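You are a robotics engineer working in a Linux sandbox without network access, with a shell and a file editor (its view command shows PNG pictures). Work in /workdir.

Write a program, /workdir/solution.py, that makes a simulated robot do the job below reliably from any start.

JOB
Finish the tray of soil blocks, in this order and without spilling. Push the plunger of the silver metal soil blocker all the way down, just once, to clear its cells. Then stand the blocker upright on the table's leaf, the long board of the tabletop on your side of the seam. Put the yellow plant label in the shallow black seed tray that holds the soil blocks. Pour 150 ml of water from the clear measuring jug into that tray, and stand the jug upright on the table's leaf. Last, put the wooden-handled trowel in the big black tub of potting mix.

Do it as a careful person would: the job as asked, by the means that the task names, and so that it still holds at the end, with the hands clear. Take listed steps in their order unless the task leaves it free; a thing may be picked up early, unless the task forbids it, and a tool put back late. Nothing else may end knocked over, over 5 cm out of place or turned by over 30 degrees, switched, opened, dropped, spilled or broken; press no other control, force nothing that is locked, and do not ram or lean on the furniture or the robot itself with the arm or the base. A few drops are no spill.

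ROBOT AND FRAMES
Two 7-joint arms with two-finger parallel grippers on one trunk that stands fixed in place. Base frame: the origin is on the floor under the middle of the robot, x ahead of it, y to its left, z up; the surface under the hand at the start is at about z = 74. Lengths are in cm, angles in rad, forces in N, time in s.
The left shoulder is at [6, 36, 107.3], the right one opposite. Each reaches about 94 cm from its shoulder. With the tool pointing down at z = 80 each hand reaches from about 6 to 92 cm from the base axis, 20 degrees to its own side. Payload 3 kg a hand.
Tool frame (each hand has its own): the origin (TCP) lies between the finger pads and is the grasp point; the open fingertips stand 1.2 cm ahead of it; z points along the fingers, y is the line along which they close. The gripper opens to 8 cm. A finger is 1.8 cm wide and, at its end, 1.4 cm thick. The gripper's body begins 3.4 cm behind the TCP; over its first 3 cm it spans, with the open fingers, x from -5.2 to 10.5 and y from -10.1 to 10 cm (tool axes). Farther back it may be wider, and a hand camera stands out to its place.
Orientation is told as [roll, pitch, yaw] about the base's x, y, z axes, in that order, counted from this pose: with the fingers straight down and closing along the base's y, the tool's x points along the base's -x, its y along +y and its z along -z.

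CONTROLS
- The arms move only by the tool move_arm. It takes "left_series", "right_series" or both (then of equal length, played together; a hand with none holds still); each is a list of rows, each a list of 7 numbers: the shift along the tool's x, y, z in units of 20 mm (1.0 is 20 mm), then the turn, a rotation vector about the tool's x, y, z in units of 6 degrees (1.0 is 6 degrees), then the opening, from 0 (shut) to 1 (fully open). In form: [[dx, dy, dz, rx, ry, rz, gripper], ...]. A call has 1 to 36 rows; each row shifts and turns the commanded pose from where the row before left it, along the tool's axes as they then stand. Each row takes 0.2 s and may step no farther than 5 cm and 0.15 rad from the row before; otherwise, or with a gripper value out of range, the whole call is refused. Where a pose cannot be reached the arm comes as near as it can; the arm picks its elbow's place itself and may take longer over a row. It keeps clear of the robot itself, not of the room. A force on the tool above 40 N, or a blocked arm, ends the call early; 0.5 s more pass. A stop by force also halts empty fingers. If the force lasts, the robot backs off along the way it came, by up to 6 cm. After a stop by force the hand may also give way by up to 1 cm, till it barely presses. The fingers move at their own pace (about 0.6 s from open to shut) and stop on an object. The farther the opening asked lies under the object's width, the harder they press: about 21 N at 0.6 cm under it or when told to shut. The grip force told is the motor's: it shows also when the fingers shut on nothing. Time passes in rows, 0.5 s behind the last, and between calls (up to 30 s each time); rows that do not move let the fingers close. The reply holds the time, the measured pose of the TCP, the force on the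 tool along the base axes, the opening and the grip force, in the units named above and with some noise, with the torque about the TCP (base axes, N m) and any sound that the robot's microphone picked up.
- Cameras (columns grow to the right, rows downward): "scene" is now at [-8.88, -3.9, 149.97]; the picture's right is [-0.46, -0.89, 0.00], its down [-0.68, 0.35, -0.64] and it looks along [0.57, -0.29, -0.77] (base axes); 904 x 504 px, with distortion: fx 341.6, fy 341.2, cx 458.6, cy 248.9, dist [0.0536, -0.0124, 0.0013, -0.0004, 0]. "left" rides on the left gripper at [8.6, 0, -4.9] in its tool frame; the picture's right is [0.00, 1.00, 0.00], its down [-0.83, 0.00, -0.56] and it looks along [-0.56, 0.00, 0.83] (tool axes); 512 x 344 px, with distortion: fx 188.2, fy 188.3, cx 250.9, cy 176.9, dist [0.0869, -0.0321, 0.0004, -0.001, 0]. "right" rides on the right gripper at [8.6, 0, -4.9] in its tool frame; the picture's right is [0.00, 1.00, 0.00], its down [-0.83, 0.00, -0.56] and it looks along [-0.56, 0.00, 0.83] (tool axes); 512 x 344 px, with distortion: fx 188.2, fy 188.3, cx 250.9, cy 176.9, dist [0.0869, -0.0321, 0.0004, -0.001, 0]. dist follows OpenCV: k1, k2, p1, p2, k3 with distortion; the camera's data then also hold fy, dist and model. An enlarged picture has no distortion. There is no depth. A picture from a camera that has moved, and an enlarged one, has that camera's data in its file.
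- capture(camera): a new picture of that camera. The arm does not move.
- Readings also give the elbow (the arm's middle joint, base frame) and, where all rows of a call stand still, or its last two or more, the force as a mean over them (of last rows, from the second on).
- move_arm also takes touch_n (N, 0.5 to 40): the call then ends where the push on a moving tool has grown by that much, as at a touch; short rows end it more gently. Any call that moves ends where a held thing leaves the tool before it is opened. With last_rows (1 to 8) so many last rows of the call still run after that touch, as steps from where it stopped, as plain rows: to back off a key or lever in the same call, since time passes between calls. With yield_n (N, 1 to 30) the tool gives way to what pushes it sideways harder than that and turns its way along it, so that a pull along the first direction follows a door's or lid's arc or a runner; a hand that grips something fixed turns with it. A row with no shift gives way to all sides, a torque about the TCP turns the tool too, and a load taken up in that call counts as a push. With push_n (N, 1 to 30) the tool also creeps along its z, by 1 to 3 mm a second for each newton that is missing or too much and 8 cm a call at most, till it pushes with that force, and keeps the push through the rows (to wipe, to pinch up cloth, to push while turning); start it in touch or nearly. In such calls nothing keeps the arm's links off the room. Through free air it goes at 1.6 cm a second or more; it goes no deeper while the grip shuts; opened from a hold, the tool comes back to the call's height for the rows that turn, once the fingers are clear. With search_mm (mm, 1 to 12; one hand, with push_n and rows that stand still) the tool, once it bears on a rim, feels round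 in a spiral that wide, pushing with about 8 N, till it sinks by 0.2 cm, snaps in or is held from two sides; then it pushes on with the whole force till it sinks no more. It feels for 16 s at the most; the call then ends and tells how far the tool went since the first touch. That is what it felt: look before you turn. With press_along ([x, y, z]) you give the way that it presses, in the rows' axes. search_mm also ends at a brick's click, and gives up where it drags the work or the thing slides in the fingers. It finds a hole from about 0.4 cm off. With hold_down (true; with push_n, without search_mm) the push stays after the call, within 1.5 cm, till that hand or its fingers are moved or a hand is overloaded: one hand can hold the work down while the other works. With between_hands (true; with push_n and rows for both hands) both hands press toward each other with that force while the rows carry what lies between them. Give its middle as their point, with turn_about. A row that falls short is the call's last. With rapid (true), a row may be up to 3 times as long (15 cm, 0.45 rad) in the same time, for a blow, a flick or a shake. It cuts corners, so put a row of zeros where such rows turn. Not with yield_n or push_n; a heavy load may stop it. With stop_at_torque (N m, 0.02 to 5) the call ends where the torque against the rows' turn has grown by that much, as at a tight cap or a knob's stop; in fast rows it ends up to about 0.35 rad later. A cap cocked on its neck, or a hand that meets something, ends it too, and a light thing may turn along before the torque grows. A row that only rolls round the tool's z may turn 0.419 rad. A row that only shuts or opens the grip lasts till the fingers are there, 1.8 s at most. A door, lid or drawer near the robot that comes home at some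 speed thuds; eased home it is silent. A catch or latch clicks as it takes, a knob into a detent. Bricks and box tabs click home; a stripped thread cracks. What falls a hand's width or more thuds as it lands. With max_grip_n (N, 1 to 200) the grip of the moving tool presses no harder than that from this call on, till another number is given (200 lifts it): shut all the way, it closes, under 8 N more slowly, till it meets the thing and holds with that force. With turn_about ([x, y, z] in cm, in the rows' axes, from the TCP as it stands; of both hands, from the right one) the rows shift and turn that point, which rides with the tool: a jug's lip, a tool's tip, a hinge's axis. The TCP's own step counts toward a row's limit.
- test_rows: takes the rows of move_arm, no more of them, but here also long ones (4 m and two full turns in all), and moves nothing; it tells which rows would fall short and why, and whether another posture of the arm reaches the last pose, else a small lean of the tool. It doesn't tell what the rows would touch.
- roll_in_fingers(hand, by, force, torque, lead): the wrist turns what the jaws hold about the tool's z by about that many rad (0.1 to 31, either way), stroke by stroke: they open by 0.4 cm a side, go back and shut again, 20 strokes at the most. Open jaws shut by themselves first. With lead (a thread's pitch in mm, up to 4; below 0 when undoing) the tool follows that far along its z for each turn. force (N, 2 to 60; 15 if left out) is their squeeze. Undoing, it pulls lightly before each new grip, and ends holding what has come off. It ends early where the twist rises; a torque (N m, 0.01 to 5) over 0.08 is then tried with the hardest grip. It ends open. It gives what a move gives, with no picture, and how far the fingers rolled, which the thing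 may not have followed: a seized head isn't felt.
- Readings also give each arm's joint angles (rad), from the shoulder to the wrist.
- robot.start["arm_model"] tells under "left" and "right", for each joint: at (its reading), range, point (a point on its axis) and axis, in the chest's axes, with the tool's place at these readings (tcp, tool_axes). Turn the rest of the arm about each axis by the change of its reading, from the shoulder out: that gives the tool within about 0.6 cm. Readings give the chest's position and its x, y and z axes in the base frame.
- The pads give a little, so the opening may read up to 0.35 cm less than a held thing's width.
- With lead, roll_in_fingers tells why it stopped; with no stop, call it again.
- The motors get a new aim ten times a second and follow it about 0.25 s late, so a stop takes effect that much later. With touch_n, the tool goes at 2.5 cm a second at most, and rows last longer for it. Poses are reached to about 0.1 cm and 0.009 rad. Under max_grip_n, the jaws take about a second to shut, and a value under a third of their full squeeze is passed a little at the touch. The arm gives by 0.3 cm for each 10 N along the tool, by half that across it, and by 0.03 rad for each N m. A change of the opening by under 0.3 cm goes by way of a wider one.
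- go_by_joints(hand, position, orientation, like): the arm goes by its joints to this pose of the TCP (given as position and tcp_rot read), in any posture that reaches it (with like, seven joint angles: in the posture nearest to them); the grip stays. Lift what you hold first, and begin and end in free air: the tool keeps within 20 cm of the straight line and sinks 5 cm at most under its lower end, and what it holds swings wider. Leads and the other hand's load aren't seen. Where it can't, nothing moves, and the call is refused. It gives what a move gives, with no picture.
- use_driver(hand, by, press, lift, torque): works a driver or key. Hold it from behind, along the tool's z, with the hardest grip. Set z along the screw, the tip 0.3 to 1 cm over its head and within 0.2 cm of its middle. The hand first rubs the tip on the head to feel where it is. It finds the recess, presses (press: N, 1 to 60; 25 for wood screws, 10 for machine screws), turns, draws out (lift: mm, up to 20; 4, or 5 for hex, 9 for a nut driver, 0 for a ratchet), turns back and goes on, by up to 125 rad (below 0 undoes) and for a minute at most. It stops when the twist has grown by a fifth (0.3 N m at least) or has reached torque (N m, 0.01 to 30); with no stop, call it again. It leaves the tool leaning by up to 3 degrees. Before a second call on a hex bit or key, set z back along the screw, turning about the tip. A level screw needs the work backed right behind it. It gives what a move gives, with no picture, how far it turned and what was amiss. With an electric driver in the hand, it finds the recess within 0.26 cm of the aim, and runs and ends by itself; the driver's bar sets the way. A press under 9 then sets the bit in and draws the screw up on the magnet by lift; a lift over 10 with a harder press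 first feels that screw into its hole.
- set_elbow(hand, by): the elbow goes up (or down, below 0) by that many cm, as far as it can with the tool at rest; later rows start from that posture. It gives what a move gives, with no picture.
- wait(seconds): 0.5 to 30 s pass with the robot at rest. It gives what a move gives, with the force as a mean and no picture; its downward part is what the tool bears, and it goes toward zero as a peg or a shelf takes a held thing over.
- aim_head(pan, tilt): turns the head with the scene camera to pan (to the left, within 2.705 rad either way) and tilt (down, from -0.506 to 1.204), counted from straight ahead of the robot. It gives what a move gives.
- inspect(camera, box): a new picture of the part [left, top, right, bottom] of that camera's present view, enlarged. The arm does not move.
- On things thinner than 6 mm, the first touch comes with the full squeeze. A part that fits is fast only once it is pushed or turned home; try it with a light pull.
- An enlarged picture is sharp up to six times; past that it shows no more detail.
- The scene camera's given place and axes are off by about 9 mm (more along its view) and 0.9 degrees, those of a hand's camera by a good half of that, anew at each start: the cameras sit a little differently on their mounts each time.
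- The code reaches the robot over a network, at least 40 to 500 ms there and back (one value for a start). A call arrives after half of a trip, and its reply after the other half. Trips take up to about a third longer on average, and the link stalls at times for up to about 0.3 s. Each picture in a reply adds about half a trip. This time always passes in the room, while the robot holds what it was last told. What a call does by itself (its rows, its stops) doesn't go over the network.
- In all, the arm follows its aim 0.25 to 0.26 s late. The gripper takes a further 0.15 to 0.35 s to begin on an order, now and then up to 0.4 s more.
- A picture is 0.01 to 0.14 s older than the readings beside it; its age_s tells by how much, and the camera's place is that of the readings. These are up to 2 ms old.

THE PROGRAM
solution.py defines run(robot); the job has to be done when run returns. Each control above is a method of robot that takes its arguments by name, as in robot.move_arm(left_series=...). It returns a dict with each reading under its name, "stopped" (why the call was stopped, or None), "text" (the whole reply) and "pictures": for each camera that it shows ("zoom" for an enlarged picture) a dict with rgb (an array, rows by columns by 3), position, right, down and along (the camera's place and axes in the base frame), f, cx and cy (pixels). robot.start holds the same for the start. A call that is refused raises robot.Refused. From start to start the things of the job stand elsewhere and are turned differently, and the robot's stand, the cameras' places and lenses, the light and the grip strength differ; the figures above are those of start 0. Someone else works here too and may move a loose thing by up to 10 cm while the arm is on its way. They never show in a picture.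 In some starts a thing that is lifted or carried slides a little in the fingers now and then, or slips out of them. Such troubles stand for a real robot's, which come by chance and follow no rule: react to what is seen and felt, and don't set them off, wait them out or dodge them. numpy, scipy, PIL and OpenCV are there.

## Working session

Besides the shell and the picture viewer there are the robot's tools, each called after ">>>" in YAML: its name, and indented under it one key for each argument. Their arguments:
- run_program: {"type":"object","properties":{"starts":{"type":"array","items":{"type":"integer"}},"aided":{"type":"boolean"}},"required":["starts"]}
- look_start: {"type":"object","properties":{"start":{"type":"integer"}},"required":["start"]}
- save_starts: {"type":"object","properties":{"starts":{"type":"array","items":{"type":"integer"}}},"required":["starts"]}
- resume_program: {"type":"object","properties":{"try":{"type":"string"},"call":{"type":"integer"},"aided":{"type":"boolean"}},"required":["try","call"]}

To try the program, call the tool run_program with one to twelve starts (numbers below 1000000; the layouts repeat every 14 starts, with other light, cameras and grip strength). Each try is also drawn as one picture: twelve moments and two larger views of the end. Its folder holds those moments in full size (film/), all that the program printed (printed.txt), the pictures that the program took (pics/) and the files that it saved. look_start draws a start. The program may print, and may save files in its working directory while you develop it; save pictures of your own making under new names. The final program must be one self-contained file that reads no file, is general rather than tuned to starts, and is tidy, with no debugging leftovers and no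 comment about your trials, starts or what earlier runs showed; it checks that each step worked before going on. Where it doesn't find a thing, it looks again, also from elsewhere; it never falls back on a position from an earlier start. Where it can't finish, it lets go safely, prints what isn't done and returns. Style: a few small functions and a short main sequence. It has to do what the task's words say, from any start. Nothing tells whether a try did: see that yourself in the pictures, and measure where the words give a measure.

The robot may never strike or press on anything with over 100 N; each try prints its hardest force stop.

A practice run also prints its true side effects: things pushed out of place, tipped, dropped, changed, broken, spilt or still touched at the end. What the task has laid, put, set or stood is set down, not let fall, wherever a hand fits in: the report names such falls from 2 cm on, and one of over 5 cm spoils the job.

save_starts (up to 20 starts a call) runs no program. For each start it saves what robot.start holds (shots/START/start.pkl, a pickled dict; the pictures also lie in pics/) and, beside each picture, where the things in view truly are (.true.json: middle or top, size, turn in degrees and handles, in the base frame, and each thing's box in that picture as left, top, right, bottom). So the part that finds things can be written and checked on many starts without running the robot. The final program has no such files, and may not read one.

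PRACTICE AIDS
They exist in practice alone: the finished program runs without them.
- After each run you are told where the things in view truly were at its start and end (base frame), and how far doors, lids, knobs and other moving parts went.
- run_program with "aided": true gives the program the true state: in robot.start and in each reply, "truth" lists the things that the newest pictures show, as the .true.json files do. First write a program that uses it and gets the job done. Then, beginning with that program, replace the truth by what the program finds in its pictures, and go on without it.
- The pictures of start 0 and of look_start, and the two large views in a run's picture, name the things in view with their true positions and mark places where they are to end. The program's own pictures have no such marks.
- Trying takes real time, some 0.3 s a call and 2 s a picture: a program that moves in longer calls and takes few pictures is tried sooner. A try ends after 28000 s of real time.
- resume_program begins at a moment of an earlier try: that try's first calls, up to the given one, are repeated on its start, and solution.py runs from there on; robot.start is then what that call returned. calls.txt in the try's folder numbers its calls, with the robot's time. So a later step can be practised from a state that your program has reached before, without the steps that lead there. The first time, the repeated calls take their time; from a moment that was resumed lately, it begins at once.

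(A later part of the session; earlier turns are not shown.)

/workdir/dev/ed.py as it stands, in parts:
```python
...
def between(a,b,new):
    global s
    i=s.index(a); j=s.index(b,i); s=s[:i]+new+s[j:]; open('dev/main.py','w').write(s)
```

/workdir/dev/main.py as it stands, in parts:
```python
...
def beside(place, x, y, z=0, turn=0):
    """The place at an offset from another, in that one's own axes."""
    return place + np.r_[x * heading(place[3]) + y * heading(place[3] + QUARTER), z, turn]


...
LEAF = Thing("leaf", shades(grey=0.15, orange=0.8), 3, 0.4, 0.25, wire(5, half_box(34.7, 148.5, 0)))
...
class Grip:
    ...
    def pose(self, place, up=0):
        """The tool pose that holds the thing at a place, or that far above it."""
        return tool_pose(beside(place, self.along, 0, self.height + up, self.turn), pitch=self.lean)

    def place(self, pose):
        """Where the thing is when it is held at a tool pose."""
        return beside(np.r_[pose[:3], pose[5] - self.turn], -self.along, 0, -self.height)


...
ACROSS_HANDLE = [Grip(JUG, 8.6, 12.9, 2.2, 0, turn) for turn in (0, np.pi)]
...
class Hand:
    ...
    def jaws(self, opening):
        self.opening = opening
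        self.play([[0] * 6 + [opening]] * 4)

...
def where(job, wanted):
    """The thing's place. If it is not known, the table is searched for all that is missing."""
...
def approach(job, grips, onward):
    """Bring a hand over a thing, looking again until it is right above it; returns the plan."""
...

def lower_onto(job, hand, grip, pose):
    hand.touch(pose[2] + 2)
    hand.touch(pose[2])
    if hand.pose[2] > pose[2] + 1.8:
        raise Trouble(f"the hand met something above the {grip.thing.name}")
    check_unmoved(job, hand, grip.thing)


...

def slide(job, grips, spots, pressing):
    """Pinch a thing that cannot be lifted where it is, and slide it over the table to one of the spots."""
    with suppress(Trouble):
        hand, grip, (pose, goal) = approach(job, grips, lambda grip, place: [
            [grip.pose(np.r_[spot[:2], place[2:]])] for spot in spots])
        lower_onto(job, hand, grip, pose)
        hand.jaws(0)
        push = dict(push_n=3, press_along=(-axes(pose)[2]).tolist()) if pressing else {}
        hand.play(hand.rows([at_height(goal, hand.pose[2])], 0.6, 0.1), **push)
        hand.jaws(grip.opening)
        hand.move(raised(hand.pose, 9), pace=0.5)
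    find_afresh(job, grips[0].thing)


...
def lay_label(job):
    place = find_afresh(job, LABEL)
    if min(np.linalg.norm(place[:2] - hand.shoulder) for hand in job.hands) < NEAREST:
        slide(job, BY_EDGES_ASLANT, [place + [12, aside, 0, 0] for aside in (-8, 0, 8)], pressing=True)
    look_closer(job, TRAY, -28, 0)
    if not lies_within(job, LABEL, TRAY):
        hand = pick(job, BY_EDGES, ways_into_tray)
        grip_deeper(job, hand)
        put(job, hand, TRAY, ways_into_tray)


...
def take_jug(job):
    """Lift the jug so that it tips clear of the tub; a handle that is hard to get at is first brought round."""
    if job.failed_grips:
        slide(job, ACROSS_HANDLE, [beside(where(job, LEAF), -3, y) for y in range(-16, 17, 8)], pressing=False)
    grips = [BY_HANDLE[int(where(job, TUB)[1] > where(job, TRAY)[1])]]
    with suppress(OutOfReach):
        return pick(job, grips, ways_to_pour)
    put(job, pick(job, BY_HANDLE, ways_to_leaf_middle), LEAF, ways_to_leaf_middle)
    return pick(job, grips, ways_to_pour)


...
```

```bash
cd /workdir; ./sp 038_start163 "STEP jug" "STEP withdraw" 175 | sed -e 's/ q \[[^]]*\]//' | grep -v "go_b\|find_afresh label" | head -44
```

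```text
STEP jug
  #13 move l 335.6 [48.12 51.94 119.85] [0.00 0.0 -0.00] [0.0 0.8 -0.6] gap 7.98 0.0 
FIT where/find_afresh jug [34.05 -2.39 74.   -0.23] q 0.50 err [-0.4  -0.67 -0.11] 7.4s
CHOSE jug clr -0.5 4 left turn -1.57 lean 0.00 [41.84 -4.21 95.9   0.    0.   -1.8 ] [70.49 12.12 97.1   1.22  0.   -1.08] r [53 53 53 53 36 46 73 72 70 68] tw [-0.2 0.1] 0.0s
  #18 move l 351.3 [41.87 -4.28 96.12] [0.0 -0.00 -1.79] [0.5 0.1 -0.3] gap 7.98 0.1 
FIT see/approach jug [34.52 -1.59 74.   -0.22] q 0.53 err [0.07 0.12 0.31] 1.1s
CHOSE jug clr -0.5 16 left turn -1.57 lean 0.00 [42.32 -3.35 95.9   0.    0.   -1.79] [70.49 12.12 97.1   1.22  0.   -1.08] r [53 53 41 41 36 46 73 72 70 68] tw [-0.2 0.1] 0.0
  #21 move l 353.4 [42.37 -3.35 95.89] [0.0 -0.00 -1.78] [0.6 0.3 -0.9] gap 7.98 0.1 
  #22 move l 358.5 [42.4 -3.41 90.84] [0.00 0.0 -1.78] [-0.2 0.9 -0.2] gap 7.98 0.1 stopped in row 23 (left hand): the force on the tool chan
  #23 move l 359.7 [42.37 -3.42 90.84] [0.00 0.0 -1.79] [0.2 -0.1 1.2] gap 7.98 0.0 stopped in row 3 (left hand): the force on the tool chang
TROUBLE Trouble('the hand met something above the jug')
  #24 move l 365.4 [48.08 52.0 119.87] [0.0 0.00 0.00] [-0.2 -0.1 0.2] gap 7.98 0.0 
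FIT where/find_afresh jug [34.05 -2.39 74.   -0.22] q 0.50 err [-0.4  -0.67  0.27] 6.5s
CHOSE jug clr 1.0 20 left turn 0.00 lean 0.00 [42.44 -4.29 97.4   0.    0.   -0.22] [42.05 42.31 86.9   0.    0.   -0.22] r [54 54 36] tw [1.4 0.4] 0.0s
  #29 move l 380.7 [42.26 -4.42 97.62] [0.0 -0.00 -0.22] [-0.9 -0.5 -0.1] gap 4.77 0.0 
FIT see/approach jug [34.52 -1.73 74.   -0.23] q 0.47 err [ 0.07 -0.02 -0.14] 0.9s
CHOSE jug clr 1.0 20 left turn 0.00 lean 0.00 [42.89 -3.69 97.4   0.    0.   -0.23] [42.03 42.25 86.9   0.    0.   -0.23] r [54 54 36] tw [1.4 0.4] 0.0s
  #32 move l 382.6 [42.94 -3.63 97.4] [-0.00 -0.00 -0.23] [-0.1 0.6 0.2] gap 4.77 0.1 
  #33 move l 390.4 [42.95 -3.6 88.8] [0.0 -0.00 -0.23] [-0.1 -0.4 -0.1] gap 4.77 0.1 
  #34 move l 398.2 [42.95 -3.65 86.98] [0.0 0.0 -0.23] [-0.4 0.1 0.6] gap 4.77 0.1 
FIT check_unmoved/lower_onto jug [34.61 -1.73 74.   -0.23] q 0.33 err [ 0.17 -0.02 -0.14] 0.1s
  #36 move l 400.3 [42.97 -3.66 86.99] [0.00 0.0 -0.23] [0.37 -0.27 -0.06] gap 2.18 25.2 
  #37 move l 408.1 [48.82 15.55 87.0] [0.0 0.0 -0.22] [0.4 -1.9 0.4] gap 2.18 25.0 
      TRUE measuring jug [41.9 17.1 81.3] -13.0 0
  #38 move l 415.9 [46.67 33.2 86.98] [-0.00 -0.00 -0.22] [0.2 -2.9 3.1] gap 2.18 25.2 
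      TRUE measuring jug [39.8 34.8 81.3] -13.0 0
  #39 move l 421.0 [41.99 42.27 86.98] [-0.00 -0.00 -0.22] [0.6 -3.1 3.2] gap 2.18 24.6 
      TRUE measuring jug [35.1 43.9 81.3] -13.0 0
  #40 move l 423.2 [41.98 42.29 86.98] [0.0 -0.00 -0.22] [0.26 -0.06 0.16] gap 4.82 0.0 
  #41 move l 424.9 [41.98 42.3 95.9] [-0.00 0.00 -0.22] [0.8 -0.8 0.5] gap 4.82 0.1 
  #42 move l 427.7 [48.04 51.97 119.95] [-0.00 -0.00 -0.00] [-0.3 0.5 -0.9] gap 4.82 0.1 
FIT where/find_afresh jug [32.12 42.84 74.   -0.19] q 0.38 err [-1.32 -1.44  1.94] 6.5s
CHOSE jug clr 2.2 4 left turn -1.57 lean 0.00 [39.98 41.31 95.9   0.    0.   -1.76] [70.49 12.12 97.1   1.22  0.   -1.08] r [34 34 34 34 36 46 73 72 70 68] tw [-1.1 0.1] 0.0s
  #47 move l 442.4 [40.11 41.46 95.8] [-0.00 0.00 -1.75] [0.6 0.0 -0.2] gap 7.99 0.0 
FIT see/approach jug [33.67 44.39 74.   -0.25] q 0.51 err [ 0.23  0.11 -1.4 ] 1.0s
CHOSE jug clr 2.2 4 left turn -1.57 lean 0.00 [41.42 42.4  95.9   0.    0.   -1.82] [70.49 12.12 97.1   1.22  0.   -1.08] r [35 35 35 35 36 46 73 72 70 68] tw [-1.2 0.1] 0.0s
  #50 move l 444.2 [41.42 42.35 95.86] [0.0 0.00 -1.82] [-0.4 -0.2 -0.1] gap 7.99 0.1 
  #51 move l 452.0 [41.39 42.35 87.64] [0.0 0.00 -1.82] [-0.2 -0.5 0.0] gap 7.99 0.1 
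  #52 move l 459.9 [41.34 42.37 85.44] [0.0 0.00 -1.82] [0.0 -0.2 -0.8] gap 7.99 0.1 
FIT check_unmoved/lower_onto jug [33.62 44.3  74.   -0.25] q 0.44 err [ 0.18  0.01 -1.4 ] 0.1s
  #54 move l 461.9 [41.29 42.39 85.5] [0.00 0.00 -1.82] [-1.03 0.28 0.43] gap 4.86 24.7 
  #55 move l 463.8 [41.52 42.39 88.95] [-0.00 -0.00 -1.82] [0.9 -0.4 -4.5] gap 4.82 23.0 
      TRUE measuring jug [35.6 43.9 84.3] -14.0 2
  #56 move l 464.8 [41.45 42.35 89.88] [-0.00 -0.00 -1.82] [0.4 -0.4 -4.0] gap 4.82 23.3 
```

```bash
cd /workdir; cat > /tmp/e.py <<'E'
import sys; sys.path.insert(0,'dev'); from ed import *
rep('''        slide(job, ACROSS_HANDLE, [beside(where(job, LEAF), -3, y) for y in range(-16, 17, 8)], pressing=False)
''','''        slide(job, ACROSS_HANDLE, where(job, LEAF)[0] - 9, pressing=False)
''')
rep('[place + [12, aside, 0, 0] for aside in (-8, 0, 8)], pressing','place[0] + 12, pressing')
between('def slide(job','        lower_onto(job, hand, grip, pose)\n        hand.jaws(0)','''def slide(job, grips, x, pressing):
    """Pinch a thing that cannot be lifted where it is, and slide it over the table to that x."""
    with suppress(Trouble):
        hand, grip, (pose, goal) = approach(job, grips, lambda grip, place: [
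            [grip.pose(np.r_[x, place[1] + aside, place[2:]])] for aside in (-8, 0, 8)])
''')
E
python3 /tmp/e.py; cp dev/main.py solution.py; awk 'length>120' solution.py; python3 -c "import solution"; rm -rf __pycache__; sed -n '/^def slide/,/^# The label/p' solution.py | grep -v '^$' | sed -n '1,14p;50,100p'
```

```text
def slide(job, grips, x, pressing):
    """Pinch a thing that cannot be lifted where it is, and slide it over the table to that x."""
    with suppress(Trouble):
        hand, grip, (pose, goal) = approach(job, grips, lambda grip, place: [
            [grip.pose(np.r_[x, place[1] + aside, place[2:]])] for aside in (-8, 0, 8)])
        lower_onto(job, hand, grip, pose)
        hand.jaws(0)
        push = dict(push_n=3, press_along=(-axes(pose)[2]).tolist()) if pressing else {}
        hand.play(hand.rows([at_height(goal, hand.pose[2])], 0.6, 0.1), **push)
        hand.jaws(grip.opening)
        hand.move(raised(hand.pose, 9), pace=0.5)
    find_afresh(job, grips[0].thing)
def put_back(job):
    """Leave both hands empty: what is still held goes back to where it was taken, or else straight down."""
    """Look at the blocker from above: does it fit the picture better lying than standing?"""
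    last = job.places[BLOCKER]
    picture = hand_over(job, last - [10, 0, 0, 0]).look()
    standing = fit(BLOCKER, picture, last, (12, 12, 0, BLOCKER.swivel))[1]
    job.places[FALLEN], lying = fit(FALLEN, picture, last, (24, 24, 0, FALLEN.swivel))
    job.missing.discard(FALLEN)
    if lying < max(standing, FALLEN.least):
        del job.places[FALLEN]
    return FALLEN in job.places
def ways_upright(grip, place):
    """The route that rolls the fallen blocker up over the edge of its foot, ending just above the table."""
    foot, route = -FALLEN.half_size()[0], []
    for angle in np.radians(range(12, 90, 12)):
        out, up = (grip.along - foot) * heading(angle) + grip.height * heading(angle + QUARTER)
        route.append(tool_pose(beside(place, foot + out, 0, up + 0.3 * angle), pitch=grip.lean - angle))
    return [route]
def raise_blocker(job):
    hand, grip, (pose, *route) = approach(job, BY_LYING_STEM, ways_upright)
    lower_onto(job, hand, grip, pose)
    hand.shut_on(grip)
    try:
        hand.move(*route, pace=0.25)
        hand.touch(route[-1][2] - 2.5)
    finally:
        hand.jaws(1)
        hand.move(shifted(hand.pose, 0, 0, -8), at_height(shifted(hand.pose, 0, 0, -8), TRAVEL + 5), pace=0.5)
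    job.places[BLOCKER] = np.r_[route[-1][:2], TABLE, route[-1][5] + QUARTER]
    if has_fallen(job):
        raise Trouble("the blocker did not stay upright")
def stand_blocker(job):
    if has_fallen(job):
        raise_blocker(job)
    find_afresh(job, BLOCKER)
    if not lies_within(job, BLOCKER, LEAF):
        put(job, pick(job, BY_STEM, ways_to_leaf_end), LEAF, ways_to_leaf_end)
        if has_fallen(job):
            raise Trouble("the blocker did not stay upright")
# The label
```

>>> run_program:
  starts: [166,167,168,169,170,171,172,173,174,175,177,179]

```text
start 166: the program ran to its end; ended at 718 s after 180 calls; force stops 0; side effects: none; picture: runs/039_start166/film.png
truly, at the start (base frame, cm): soil blocker plunger middle [69.4, 11.8, 85.1], slid to -0.0 (shut 0.0, open 5.3); soil blocker middle [69.3, 11.8, 83.2], turned -180.0 degrees; table leaf top [35.0, 30.0, 74.0], turned 180.0 degrees; plant label middle [47.3, 40.0, 74.1], turned -150.0 degrees; seed tray middle [81.3, 11.0, 77.2], turned 176.0 degrees; measuring jug middle [31.1, 8.3, 81.2], turned -95.0 degrees; garden trowel middle [33.1, -24.7, 74.6], turned -90.0 degrees; mixing tub middle [79.9, -24.5, 81.8], turned 178.0 degrees
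truly, at the end (base frame, cm): soil blocker plunger middle [34.7, 74.3, 84.7], slid to -0.0 (shut 0.0, open 5.3); soil blocker middle [34.7, 74.3, 82.7], turned -180.0 degrees; table leaf top [35.0, 30.0, 74.0], turned 180.0 degrees; plant label middle [67.7, 7.8, 74.5], turned 85.0 degrees; seed tray middle [81.4, 11.0, 77.2], turned 176.0 degrees; measuring jug middle [36.0, 45.7, 81.2], turned 34.0 degrees; garden trowel middle [70.6, -24.3, 82.9], turned -92.0 degrees; mixing tub middle [79.9, -24.5, 81.8], turned 178.0 degrees
truly, parts that move: soil blocker plunger slides from 0 (shut) to 53 (open) mm: -0 at the start, -0 to 53 on the way, -0 at the end
All done.

start 167: the program ran to its end; ended at 662 s after 191 calls; force stops 0; side effects: none; picture: runs/039_start167/film.png
truly, at the start (base frame, cm): soil blocker plunger middle [74.4, 6.8, 85.1], slid to -0.0 (shut 0.0, open 5.3); soil blocker middle [74.3, 6.8, 83.2], turned -180.0 degrees; table leaf top [40.0, 25.0, 74.0], turned 180.0 degrees; plant label middle [32.2, 24.1, 74.1], turned -178.0 degrees; seed tray middle [86.3, 6.0, 77.2], turned 176.0 degrees; measuring jug middle [37.5, -7.7, 81.2], turned 29.0 degrees; garden trowel middle [38.1, -29.7, 74.6], turned -90.0 degrees; mixing tub middle [84.9, -29.5, 81.8], turned 178.0 degrees
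truly, at the end (base frame, cm): soil blocker plunger middle [39.8, 69.4, 84.7], slid to -0.0 (shut 0.0, open 5.3); soil blocker middle [39.7, 69.4, 82.7], turned -179.0 degrees; table leaf top [40.0, 25.0, 74.0], turned 180.0 degrees; seed tray middle [86.3, 6.0, 77.2], turned 176.0 degrees; measuring jug middle [41.3, 40.5, 81.2], turned 31.0 degrees; garden trowel middle [75.7, -28.9, 83.0], turned -92.0 degrees; mixing tub middle [84.9, -29.5, 81.8], turned 178.0 degrees
truly, parts that move: soil blocker plunger slides from 0 (shut) to 53 (open) mm: -0 at the start, -0 to 53 on the way, -0 at the end
All done.

start 168: the program ran to its end; ended at 773 s after 199 calls; force stops 1, the hardest at 40 N; side effects: none; picture: runs/039_start168/film.png
truly, at the start (base frame, cm): soil blocker plunger middle [69.4, 1.8, 85.1], slid to -0.0 (shut 0.0, open 5.3); soil blocker middle [69.3, 1.8, 83.2], turned -180.0 degrees; table leaf top [35.0, 20.0, 74.0], turned 180.0 degrees; plant label middle [27.6, 17.9, 74.1], turned -97.0 degrees; seed tray middle [81.3, 1.0, 77.2], turned 176.0 degrees; measuring jug middle [35.0, -6.6, 81.2], turned -108.0 degrees; garden trowel middle [33.1, -34.7, 74.6], turned -90.0 degrees; mixing tub middle [79.9, -34.5, 81.8], turned 178.0 degrees
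truly, at the end (base frame, cm): soil blocker plunger middle [35.0, 64.5, 84.7], slid to -0.0 (shut 0.0, open 5.3); soil blocker middle [34.9, 64.5, 82.7], turned -180.0 degrees; table leaf top [35.0, 20.0, 74.0], turned 180.0 degrees; plant label middle [67.5, -1.8, 74.5], turned -94.0 degrees; seed tray middle [81.4, 0.9, 77.2], turned 176.0 degrees; measuring jug middle [36.5, 25.3, 81.2], turned -36.0 degrees; garden trowel middle [70.6, -34.5, 82.9], turned -92.0 degrees; mixing tub middle [79.9, -34.5, 81.8], turned 178.0 degrees
truly, parts that move: soil blocker plunger slides from 0 (shut) to 53 (open) mm: -0 at the start, -0 to 53 on the way, -0 at the end
All done.

start 169: the program ran to its end; ended at 665 s after 212 calls; force stops 0; side effects: none; picture: runs/039_start169/film.png
truly, at the start (base frame, cm): soil blocker plunger middle [74.4, 6.8, 85.1], slid to -0.0 (shut 0.0, open 5.3); soil blocker middle [74.3, 6.8, 83.2], turned -180.0 degrees; table leaf top [40.0, 25.0, 74.0], turned -180.0 degrees; plant label middle [43.2, 42.0, 74.1], turned 59.0 degrees; seed tray middle [86.3, 6.0, 77.2], turned 176.0 degrees; measuring jug middle [32.9, -16.0, 81.2], turned 171.0 degrees; garden trowel middle [38.1, -29.7, 74.6], turned -90.0 degrees; mixing tub middle [84.9, -29.5, 81.8], turned 178.0 degrees
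truly, at the end (base frame, cm): soil blocker plunger middle [40.1, 69.5, 84.7], slid to -0.0 (shut 0.0, open 5.3); soil blocker middle [40.0, 69.5, 82.7], turned -180.0 degrees; table leaf top [40.0, 25.0, 74.0], turned -180.0 degrees; seed tray middle [86.3, 6.0, 77.2], turned 176.0 degrees; measuring jug middle [41.4, 40.7, 81.2], turned 30.0 degrees; garden trowel middle [75.6, -29.3, 82.9], turned -92.0 degrees; mixing tub middle [84.9, -29.5, 81.8], turned 178.0 degrees
truly, parts that move: soil blocker plunger slides from 0 (shut) to 53 (open) mm: -0 at the start, -0 to 53 on the way, -0 at the end
stand_blocker: the blocker slipped out
lay_label: the label is no longer under the fingers
All done.

start 170: the program ran to its end; ended at 675 s after 197 calls; force stops 1, the hardest at 40 N; side effects: none; picture: runs/039_start170/film.png
truly, at the start (base frame, cm): soil blocker plunger middle [74.4, 11.8, 85.1], slid to -0.0 (shut 0.0, open 5.3); soil blocker middle [74.3, 11.8, 83.2], turned -180.0 degrees; table leaf top [40.0, 30.0, 74.0], turned 180.0 degrees; plant label middle [42.5, 42.6, 74.1], turned -55.0 degrees; seed tray middle [86.3, 11.0, 77.2], turned 176.0 degrees; measuring jug middle [33.1, -7.5, 81.2], turned 0.0 degrees; garden trowel middle [38.1, -24.7, 74.6], turned -90.0 degrees; mixing tub middle [84.9, -24.5, 81.8], turned 178.0 degrees
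truly, at the end (base frame, cm): soil blocker plunger middle [39.9, 74.3, 84.7], slid to -0.0 (shut 0.0, open 5.3); soil blocker middle [39.8, 74.3, 82.7], turned -180.0 degrees; table leaf top [40.0, 30.0, 74.0], turned 180.0 degrees; seed tray middle [86.3, 11.0, 77.2], turned 176.0 degrees; measuring jug middle [41.7, 45.7, 81.2], turned 27.0 degrees; garden trowel middle [75.7, -24.4, 83.0], turned -92.0 degrees; mixing tub middle [84.9, -24.5, 81.8], turned 178.0 degrees
truly, parts that move: soil blocker plunger slides from 0 (shut) to 53 (open) mm: -0 at the start, -0 to 53 on the way, -0 at the end
stand_blocker: the blocker slipped out
All done.

start 171: the program ran to its end; ended at 631 s after 177 calls; force stops 0; side effects: none; picture: runs/039_start171/film.png
truly, at the start (base frame, cm): soil blocker plunger middle [69.4, 11.8, 85.1], slid to -0.0 (shut 0.0, open 5.3); soil blocker middle [69.3, 11.8, 83.2], turned -180.0 degrees; table leaf top [35.0, 30.0, 74.0], turned 180.0 degrees; plant label middle [31.2, 12.2, 74.1], turned -89.0 degrees; seed tray middle [81.3, 11.0, 77.2], turned 176.0 degrees; measuring jug middle [28.9, -9.2, 81.2], turned -40.0 degrees; garden trowel middle [33.1, -24.7, 74.6], turned -90.0 degrees; mixing tub middle [79.9, -24.5, 81.8], turned 178.0 degrees
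truly, at the end (base frame, cm): soil blocker plunger middle [34.7, 74.5, 84.7], slid to -0.0 (shut 0.0, open 5.3); soil blocker middle [34.6, 74.5, 82.7], turned 180.0 degrees; table leaf top [35.0, 30.0, 74.0], turned 180.0 degrees; plant label middle [67.6, 8.3, 74.5], turned -95.0 degrees; seed tray middle [81.4, 11.0, 77.2], turned 176.0 degrees; measuring jug middle [36.2, 45.8, 81.2], turned 32.0 degrees; garden trowel middle [70.6, -24.6, 82.9], turned -93.0 degrees; mixing tub middle [79.9, -24.5, 81.8], turned 178.0 degrees
truly, parts that move: soil blocker plunger slides from 0 (shut) to 53 (open) mm: -0 at the start, -0 to 53 on the way, -0 at the end
All done.

start 172: the program ran to its end; ended at 697 s after 182 calls; force stops 1, the hardest at 40 N; side effects: none; picture: runs/039_start172/film.png
truly, at the start (base frame, cm): soil blocker plunger middle [69.4, 11.8, 85.1], slid to -0.0 (shut 0.0, open 5.3); soil blocker middle [69.3, 11.8, 83.2], turned -180.0 degrees; table leaf top [35.0, 30.0, 74.0], turned 180.0 degrees; plant label middle [39.9, 41.8, 74.1], turned 127.0 degrees; seed tray middle [81.3, 11.0, 77.2], turned 176.0 degrees; measuring jug middle [32.5, 14.4, 81.2], turned 21.0 degrees; garden trowel middle [33.1, -24.7, 74.6], turned -90.0 degrees; mixing tub middle [79.9, -24.5, 81.8], turned 178.0 degrees
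truly, at the end (base frame, cm): soil blocker plunger middle [34.5, 75.0, 84.7], slid to -0.0 (shut 0.0, open 5.3); soil blocker middle [34.5, 75.0, 82.7], turned -180.0 degrees; table leaf top [35.0, 30.0, 74.0], turned 180.0 degrees; plant label middle [67.1, 8.0, 74.5], turned 86.0 degrees; seed tray middle [81.4, 11.0, 77.2], turned 176.0 degrees; measuring jug middle [38.6, 36.2, 81.2], turned 9.0 degrees; garden trowel middle [70.4, -24.1, 83.0], turned -91.0 degrees; mixing tub middle [79.9, -24.5, 81.8], turned 178.0 degrees
truly, parts that move: soil blocker plunger slides from 0 (shut) to 53 (open) mm: -0 at the start, -0 to 53 on the way, -0 at the end
water_tray: the jug slipped out
All done.

start 173: the program ran to its end; ended at 769 s after 215 calls; force stops 0; side effects: none; picture: runs/039_start173/film.png
truly, at the start (base frame, cm): soil blocker plunger middle [74.4, 6.8, 85.1], slid to -0.0 (shut 0.0, open 5.3); soil blocker middle [74.3, 6.8, 83.2], turned -180.0 degrees; table leaf top [40.0, 25.0, 74.0], turned -180.0 degrees; plant label middle [37.6, 27.0, 74.1], turned 118.0 degrees; seed tray middle [86.3, 6.0, 77.2], turned 176.0 degrees; measuring jug middle [33.0, 1.7, 81.2], turned 143.0 degrees; garden trowel middle [38.1, -29.7, 74.6], turned -90.0 degrees; mixing tub middle [84.9, -29.5, 81.8], turned 178.0 degrees
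truly, at the end (base frame, cm): soil blocker plunger middle [39.7, 69.9, 84.7], slid to -0.0 (shut 0.0, open 5.3); soil blocker middle [39.6, 69.9, 82.7], turned -180.0 degrees; table leaf top [40.0, 25.0, 74.0], turned -180.0 degrees; seed tray middle [86.3, 6.0, 77.2], turned 176.0 degrees; measuring jug middle [42.0, 41.3, 81.2], turned 29.0 degrees; garden trowel middle [75.6, -28.8, 83.0], turned -92.0 degrees; mixing tub middle [84.9, -29.5, 81.8], turned 178.0 degrees
truly, parts that move: soil blocker plunger slides from 0 (shut) to 53 (open) mm: -0 at the start, -0 to 53 on the way, -0 at the end
lay_label: the label slipped out
lay_label: the label slipped out
All done.

start 174: the program ran to its end; ended at 1299 s after 260 calls; force stops 1, the hardest at 40 N; side effects: none; picture: runs/039_start174/film.png
truly, at the start (base frame, cm): soil blocker plunger middle [74.4, 11.8, 85.1], slid to -0.0 (shut 0.0, open 5.3); soil blocker middle [74.3, 11.8, 83.2], turned -180.0 degrees; table leaf top [40.0, 30.0, 74.0], turned 180.0 degrees; plant label middle [35.2, 43.9, 74.1], turned -9.0 degrees; seed tray middle [86.3, 11.0, 77.2], turned 176.0 degrees; measuring jug middle [36.0, 1.4, 81.2], turned 68.0 degrees; garden trowel middle [38.1, -24.7, 74.6], turned -90.0 degrees; mixing tub middle [84.9, -24.5, 81.8], turned 178.0 degrees
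truly, at the end (base frame, cm): soil blocker plunger middle [39.4, 74.4, 84.7], slid to -0.0 (shut 0.0, open 5.3); soil blocker middle [39.3, 74.4, 82.7], turned 180.0 degrees; table leaf top [40.0, 30.0, 74.0], turned 180.0 degrees; seed tray middle [86.4, 11.0, 77.2], turned 176.0 degrees; measuring jug middle [41.3, 45.7, 81.2], turned 30.0 degrees; garden trowel middle [75.9, -24.6, 83.0], turned -93.0 degrees; mixing tub middle [84.9, -24.5, 81.8], turned 178.0 degrees
truly, parts that move: soil blocker plunger slides from 0 (shut) to 53 (open) mm: -0 at the start, -0 to 53 on the way, -0 at the end
water_tray: the controller broke the call off; the robot may have moved
All done.

start 175: the program ran to its end; ended at 629 s after 180 calls; force stops 0; side effects: none; picture: runs/039_start175/film.png
truly, at the start (base frame, cm): soil blocker plunger middle [69.4, 11.8, 85.1], slid to -0.0 (shut 0.0, open 5.3); soil blocker middle [69.3, 11.8, 83.2], turned -180.0 degrees; table leaf top [35.0, 30.0, 74.0], turned 180.0 degrees; plant label middle [48.1, 33.3, 74.1], turned 174.0 degrees; seed tray middle [81.3, 11.0, 77.2], turned 176.0 degrees; measuring jug middle [29.2, -9.2, 81.2], turned -10.0 degrees; garden trowel middle [33.1, -24.7, 74.6], turned -90.0 degrees; mixing tub middle [79.9, -24.5, 81.8], turned 178.0 degrees
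truly, at the end (base frame, cm): soil blocker plunger middle [34.4, 74.4, 84.7], slid to -0.0 (shut 0.0, open 5.3); soil blocker middle [34.3, 74.4, 82.7], turned -179.0 degrees; table leaf top [35.0, 30.0, 74.0], turned 180.0 degrees; plant label middle [67.9, 7.9, 74.5], turned 85.0 degrees; seed tray middle [81.3, 11.0, 77.2], turned 176.0 degrees; measuring jug middle [36.6, 45.4, 81.2], turned 33.0 degrees; garden trowel middle [70.7, -24.6, 83.0], turned -93.0 degrees; mixing tub middle [79.9, -24.5, 81.8], turned 178.0 degrees
truly, parts that move: soil blocker plunger slides from 0 (shut) to 53 (open) mm: -0 at the start, -0 to 53 on the way, -0 at the end
All done.

start 177: the program ran to its end; ended at 582 s after 174 calls; force stops 0; side effects: none; picture: runs/039_start177/film.png
truly, at the start (base frame, cm): soil blocker plunger middle [69.4, 11.8, 85.1], slid to -0.0 (shut 0.0, open 5.3); soil blocker middle [69.3, 11.8, 83.2], turned -180.0 degrees; table leaf top [35.0, 30.0, 74.0], turned 180.0 degrees; plant label middle [42.2, 26.1, 74.1], turned -116.0 degrees; seed tray middle [81.3, 11.0, 77.2], turned 176.0 degrees; measuring jug middle [32.4, -8.9, 81.2], turned -59.0 degrees; garden trowel middle [33.1, -24.7, 74.6], turned -90.0 degrees; mixing tub middle [79.9, -24.5, 81.8], turned 178.0 degrees
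truly, at the end (base frame, cm): soil blocker plunger middle [35.3, 74.0, 84.7], slid to -0.0 (shut 0.0, open 5.3); soil blocker middle [35.3, 74.0, 82.7], turned -179.0 degrees; table leaf top [35.0, 30.0, 74.0], turned 180.0 degrees; seed tray middle [81.3, 11.0, 77.2], turned 176.0 degrees; measuring jug middle [37.2, 44.9, 81.2], turned 25.0 degrees; garden trowel middle [70.8, -23.7, 83.0], turned -92.0 degrees; mixing tub middle [79.9, -24.5, 81.8], turned 178.0 degrees
truly, parts that move: soil blocker plunger slides from 0 (shut) to 53 (open) mm: -0 at the start, -0 to 53 on the way, -0 at the end
All done.

start 179: the program ran to its end; ended at 789 s after 234 calls; force stops 0; side effects: none; picture: runs/039_start179/film.png
truly, at the start (base frame, cm): soil blocker plunger middle [69.4, 21.8, 85.1], slid to -0.0 (shut 0.0, open 5.3); soil blocker middle [69.3, 21.8, 83.2], turned -180.0 degrees; table leaf top [35.0, 40.0, 74.0], turned -180.0 degrees; plant label middle [22.7, 23.3, 74.1], turned 72.0 degrees; seed tray middle [81.3, 21.0, 77.2], turned 176.0 degrees; measuring jug middle [26.5, 1.3, 81.2], turned 121.0 degrees; garden trowel middle [33.1, -14.7, 74.6], turned -90.0 degrees; mixing tub middle [79.9, -14.5, 81.8], turned 178.0 degrees
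truly, at the end (base frame, cm): soil blocker plunger middle [35.0, 84.3, 84.7], slid to -0.0 (shut 0.0, open 5.3); soil blocker middle [35.0, 84.3, 82.7], turned -179.0 degrees; table leaf top [35.0, 40.0, 74.0], turned -180.0 degrees; seed tray middle [81.3, 21.0, 77.2], turned 176.0 degrees; measuring jug middle [37.1, 55.6, 81.2], turned 37.0 degrees; garden trowel middle [70.1, -14.1, 82.9], turned -90.0 degrees; mixing tub middle [79.9, -14.5, 81.8], turned 178.0 degrees
truly, parts that move: soil blocker plunger slides from 0 (shut) to 53 (open) mm: -0 at the start, -0 to 53 on the way, -0 at the end
lay_label: no arm can make the move with the label
All done.
```

```bash
cd /workdir && ls runs | tail -15 && diff dev/main.py solution.py && echo same && ls runs/039_*174* 2>/dev/null
```

```text
036_start165
037_start163
038_start163
039_start166
039_start167
039_start168
039_start169
039_start170
039_start171
039_start172
039_start173
039_start174
039_start175
039_start177
039_start179
same
calls.txt
film
film.png
pics
printed.txt
solution.py
```

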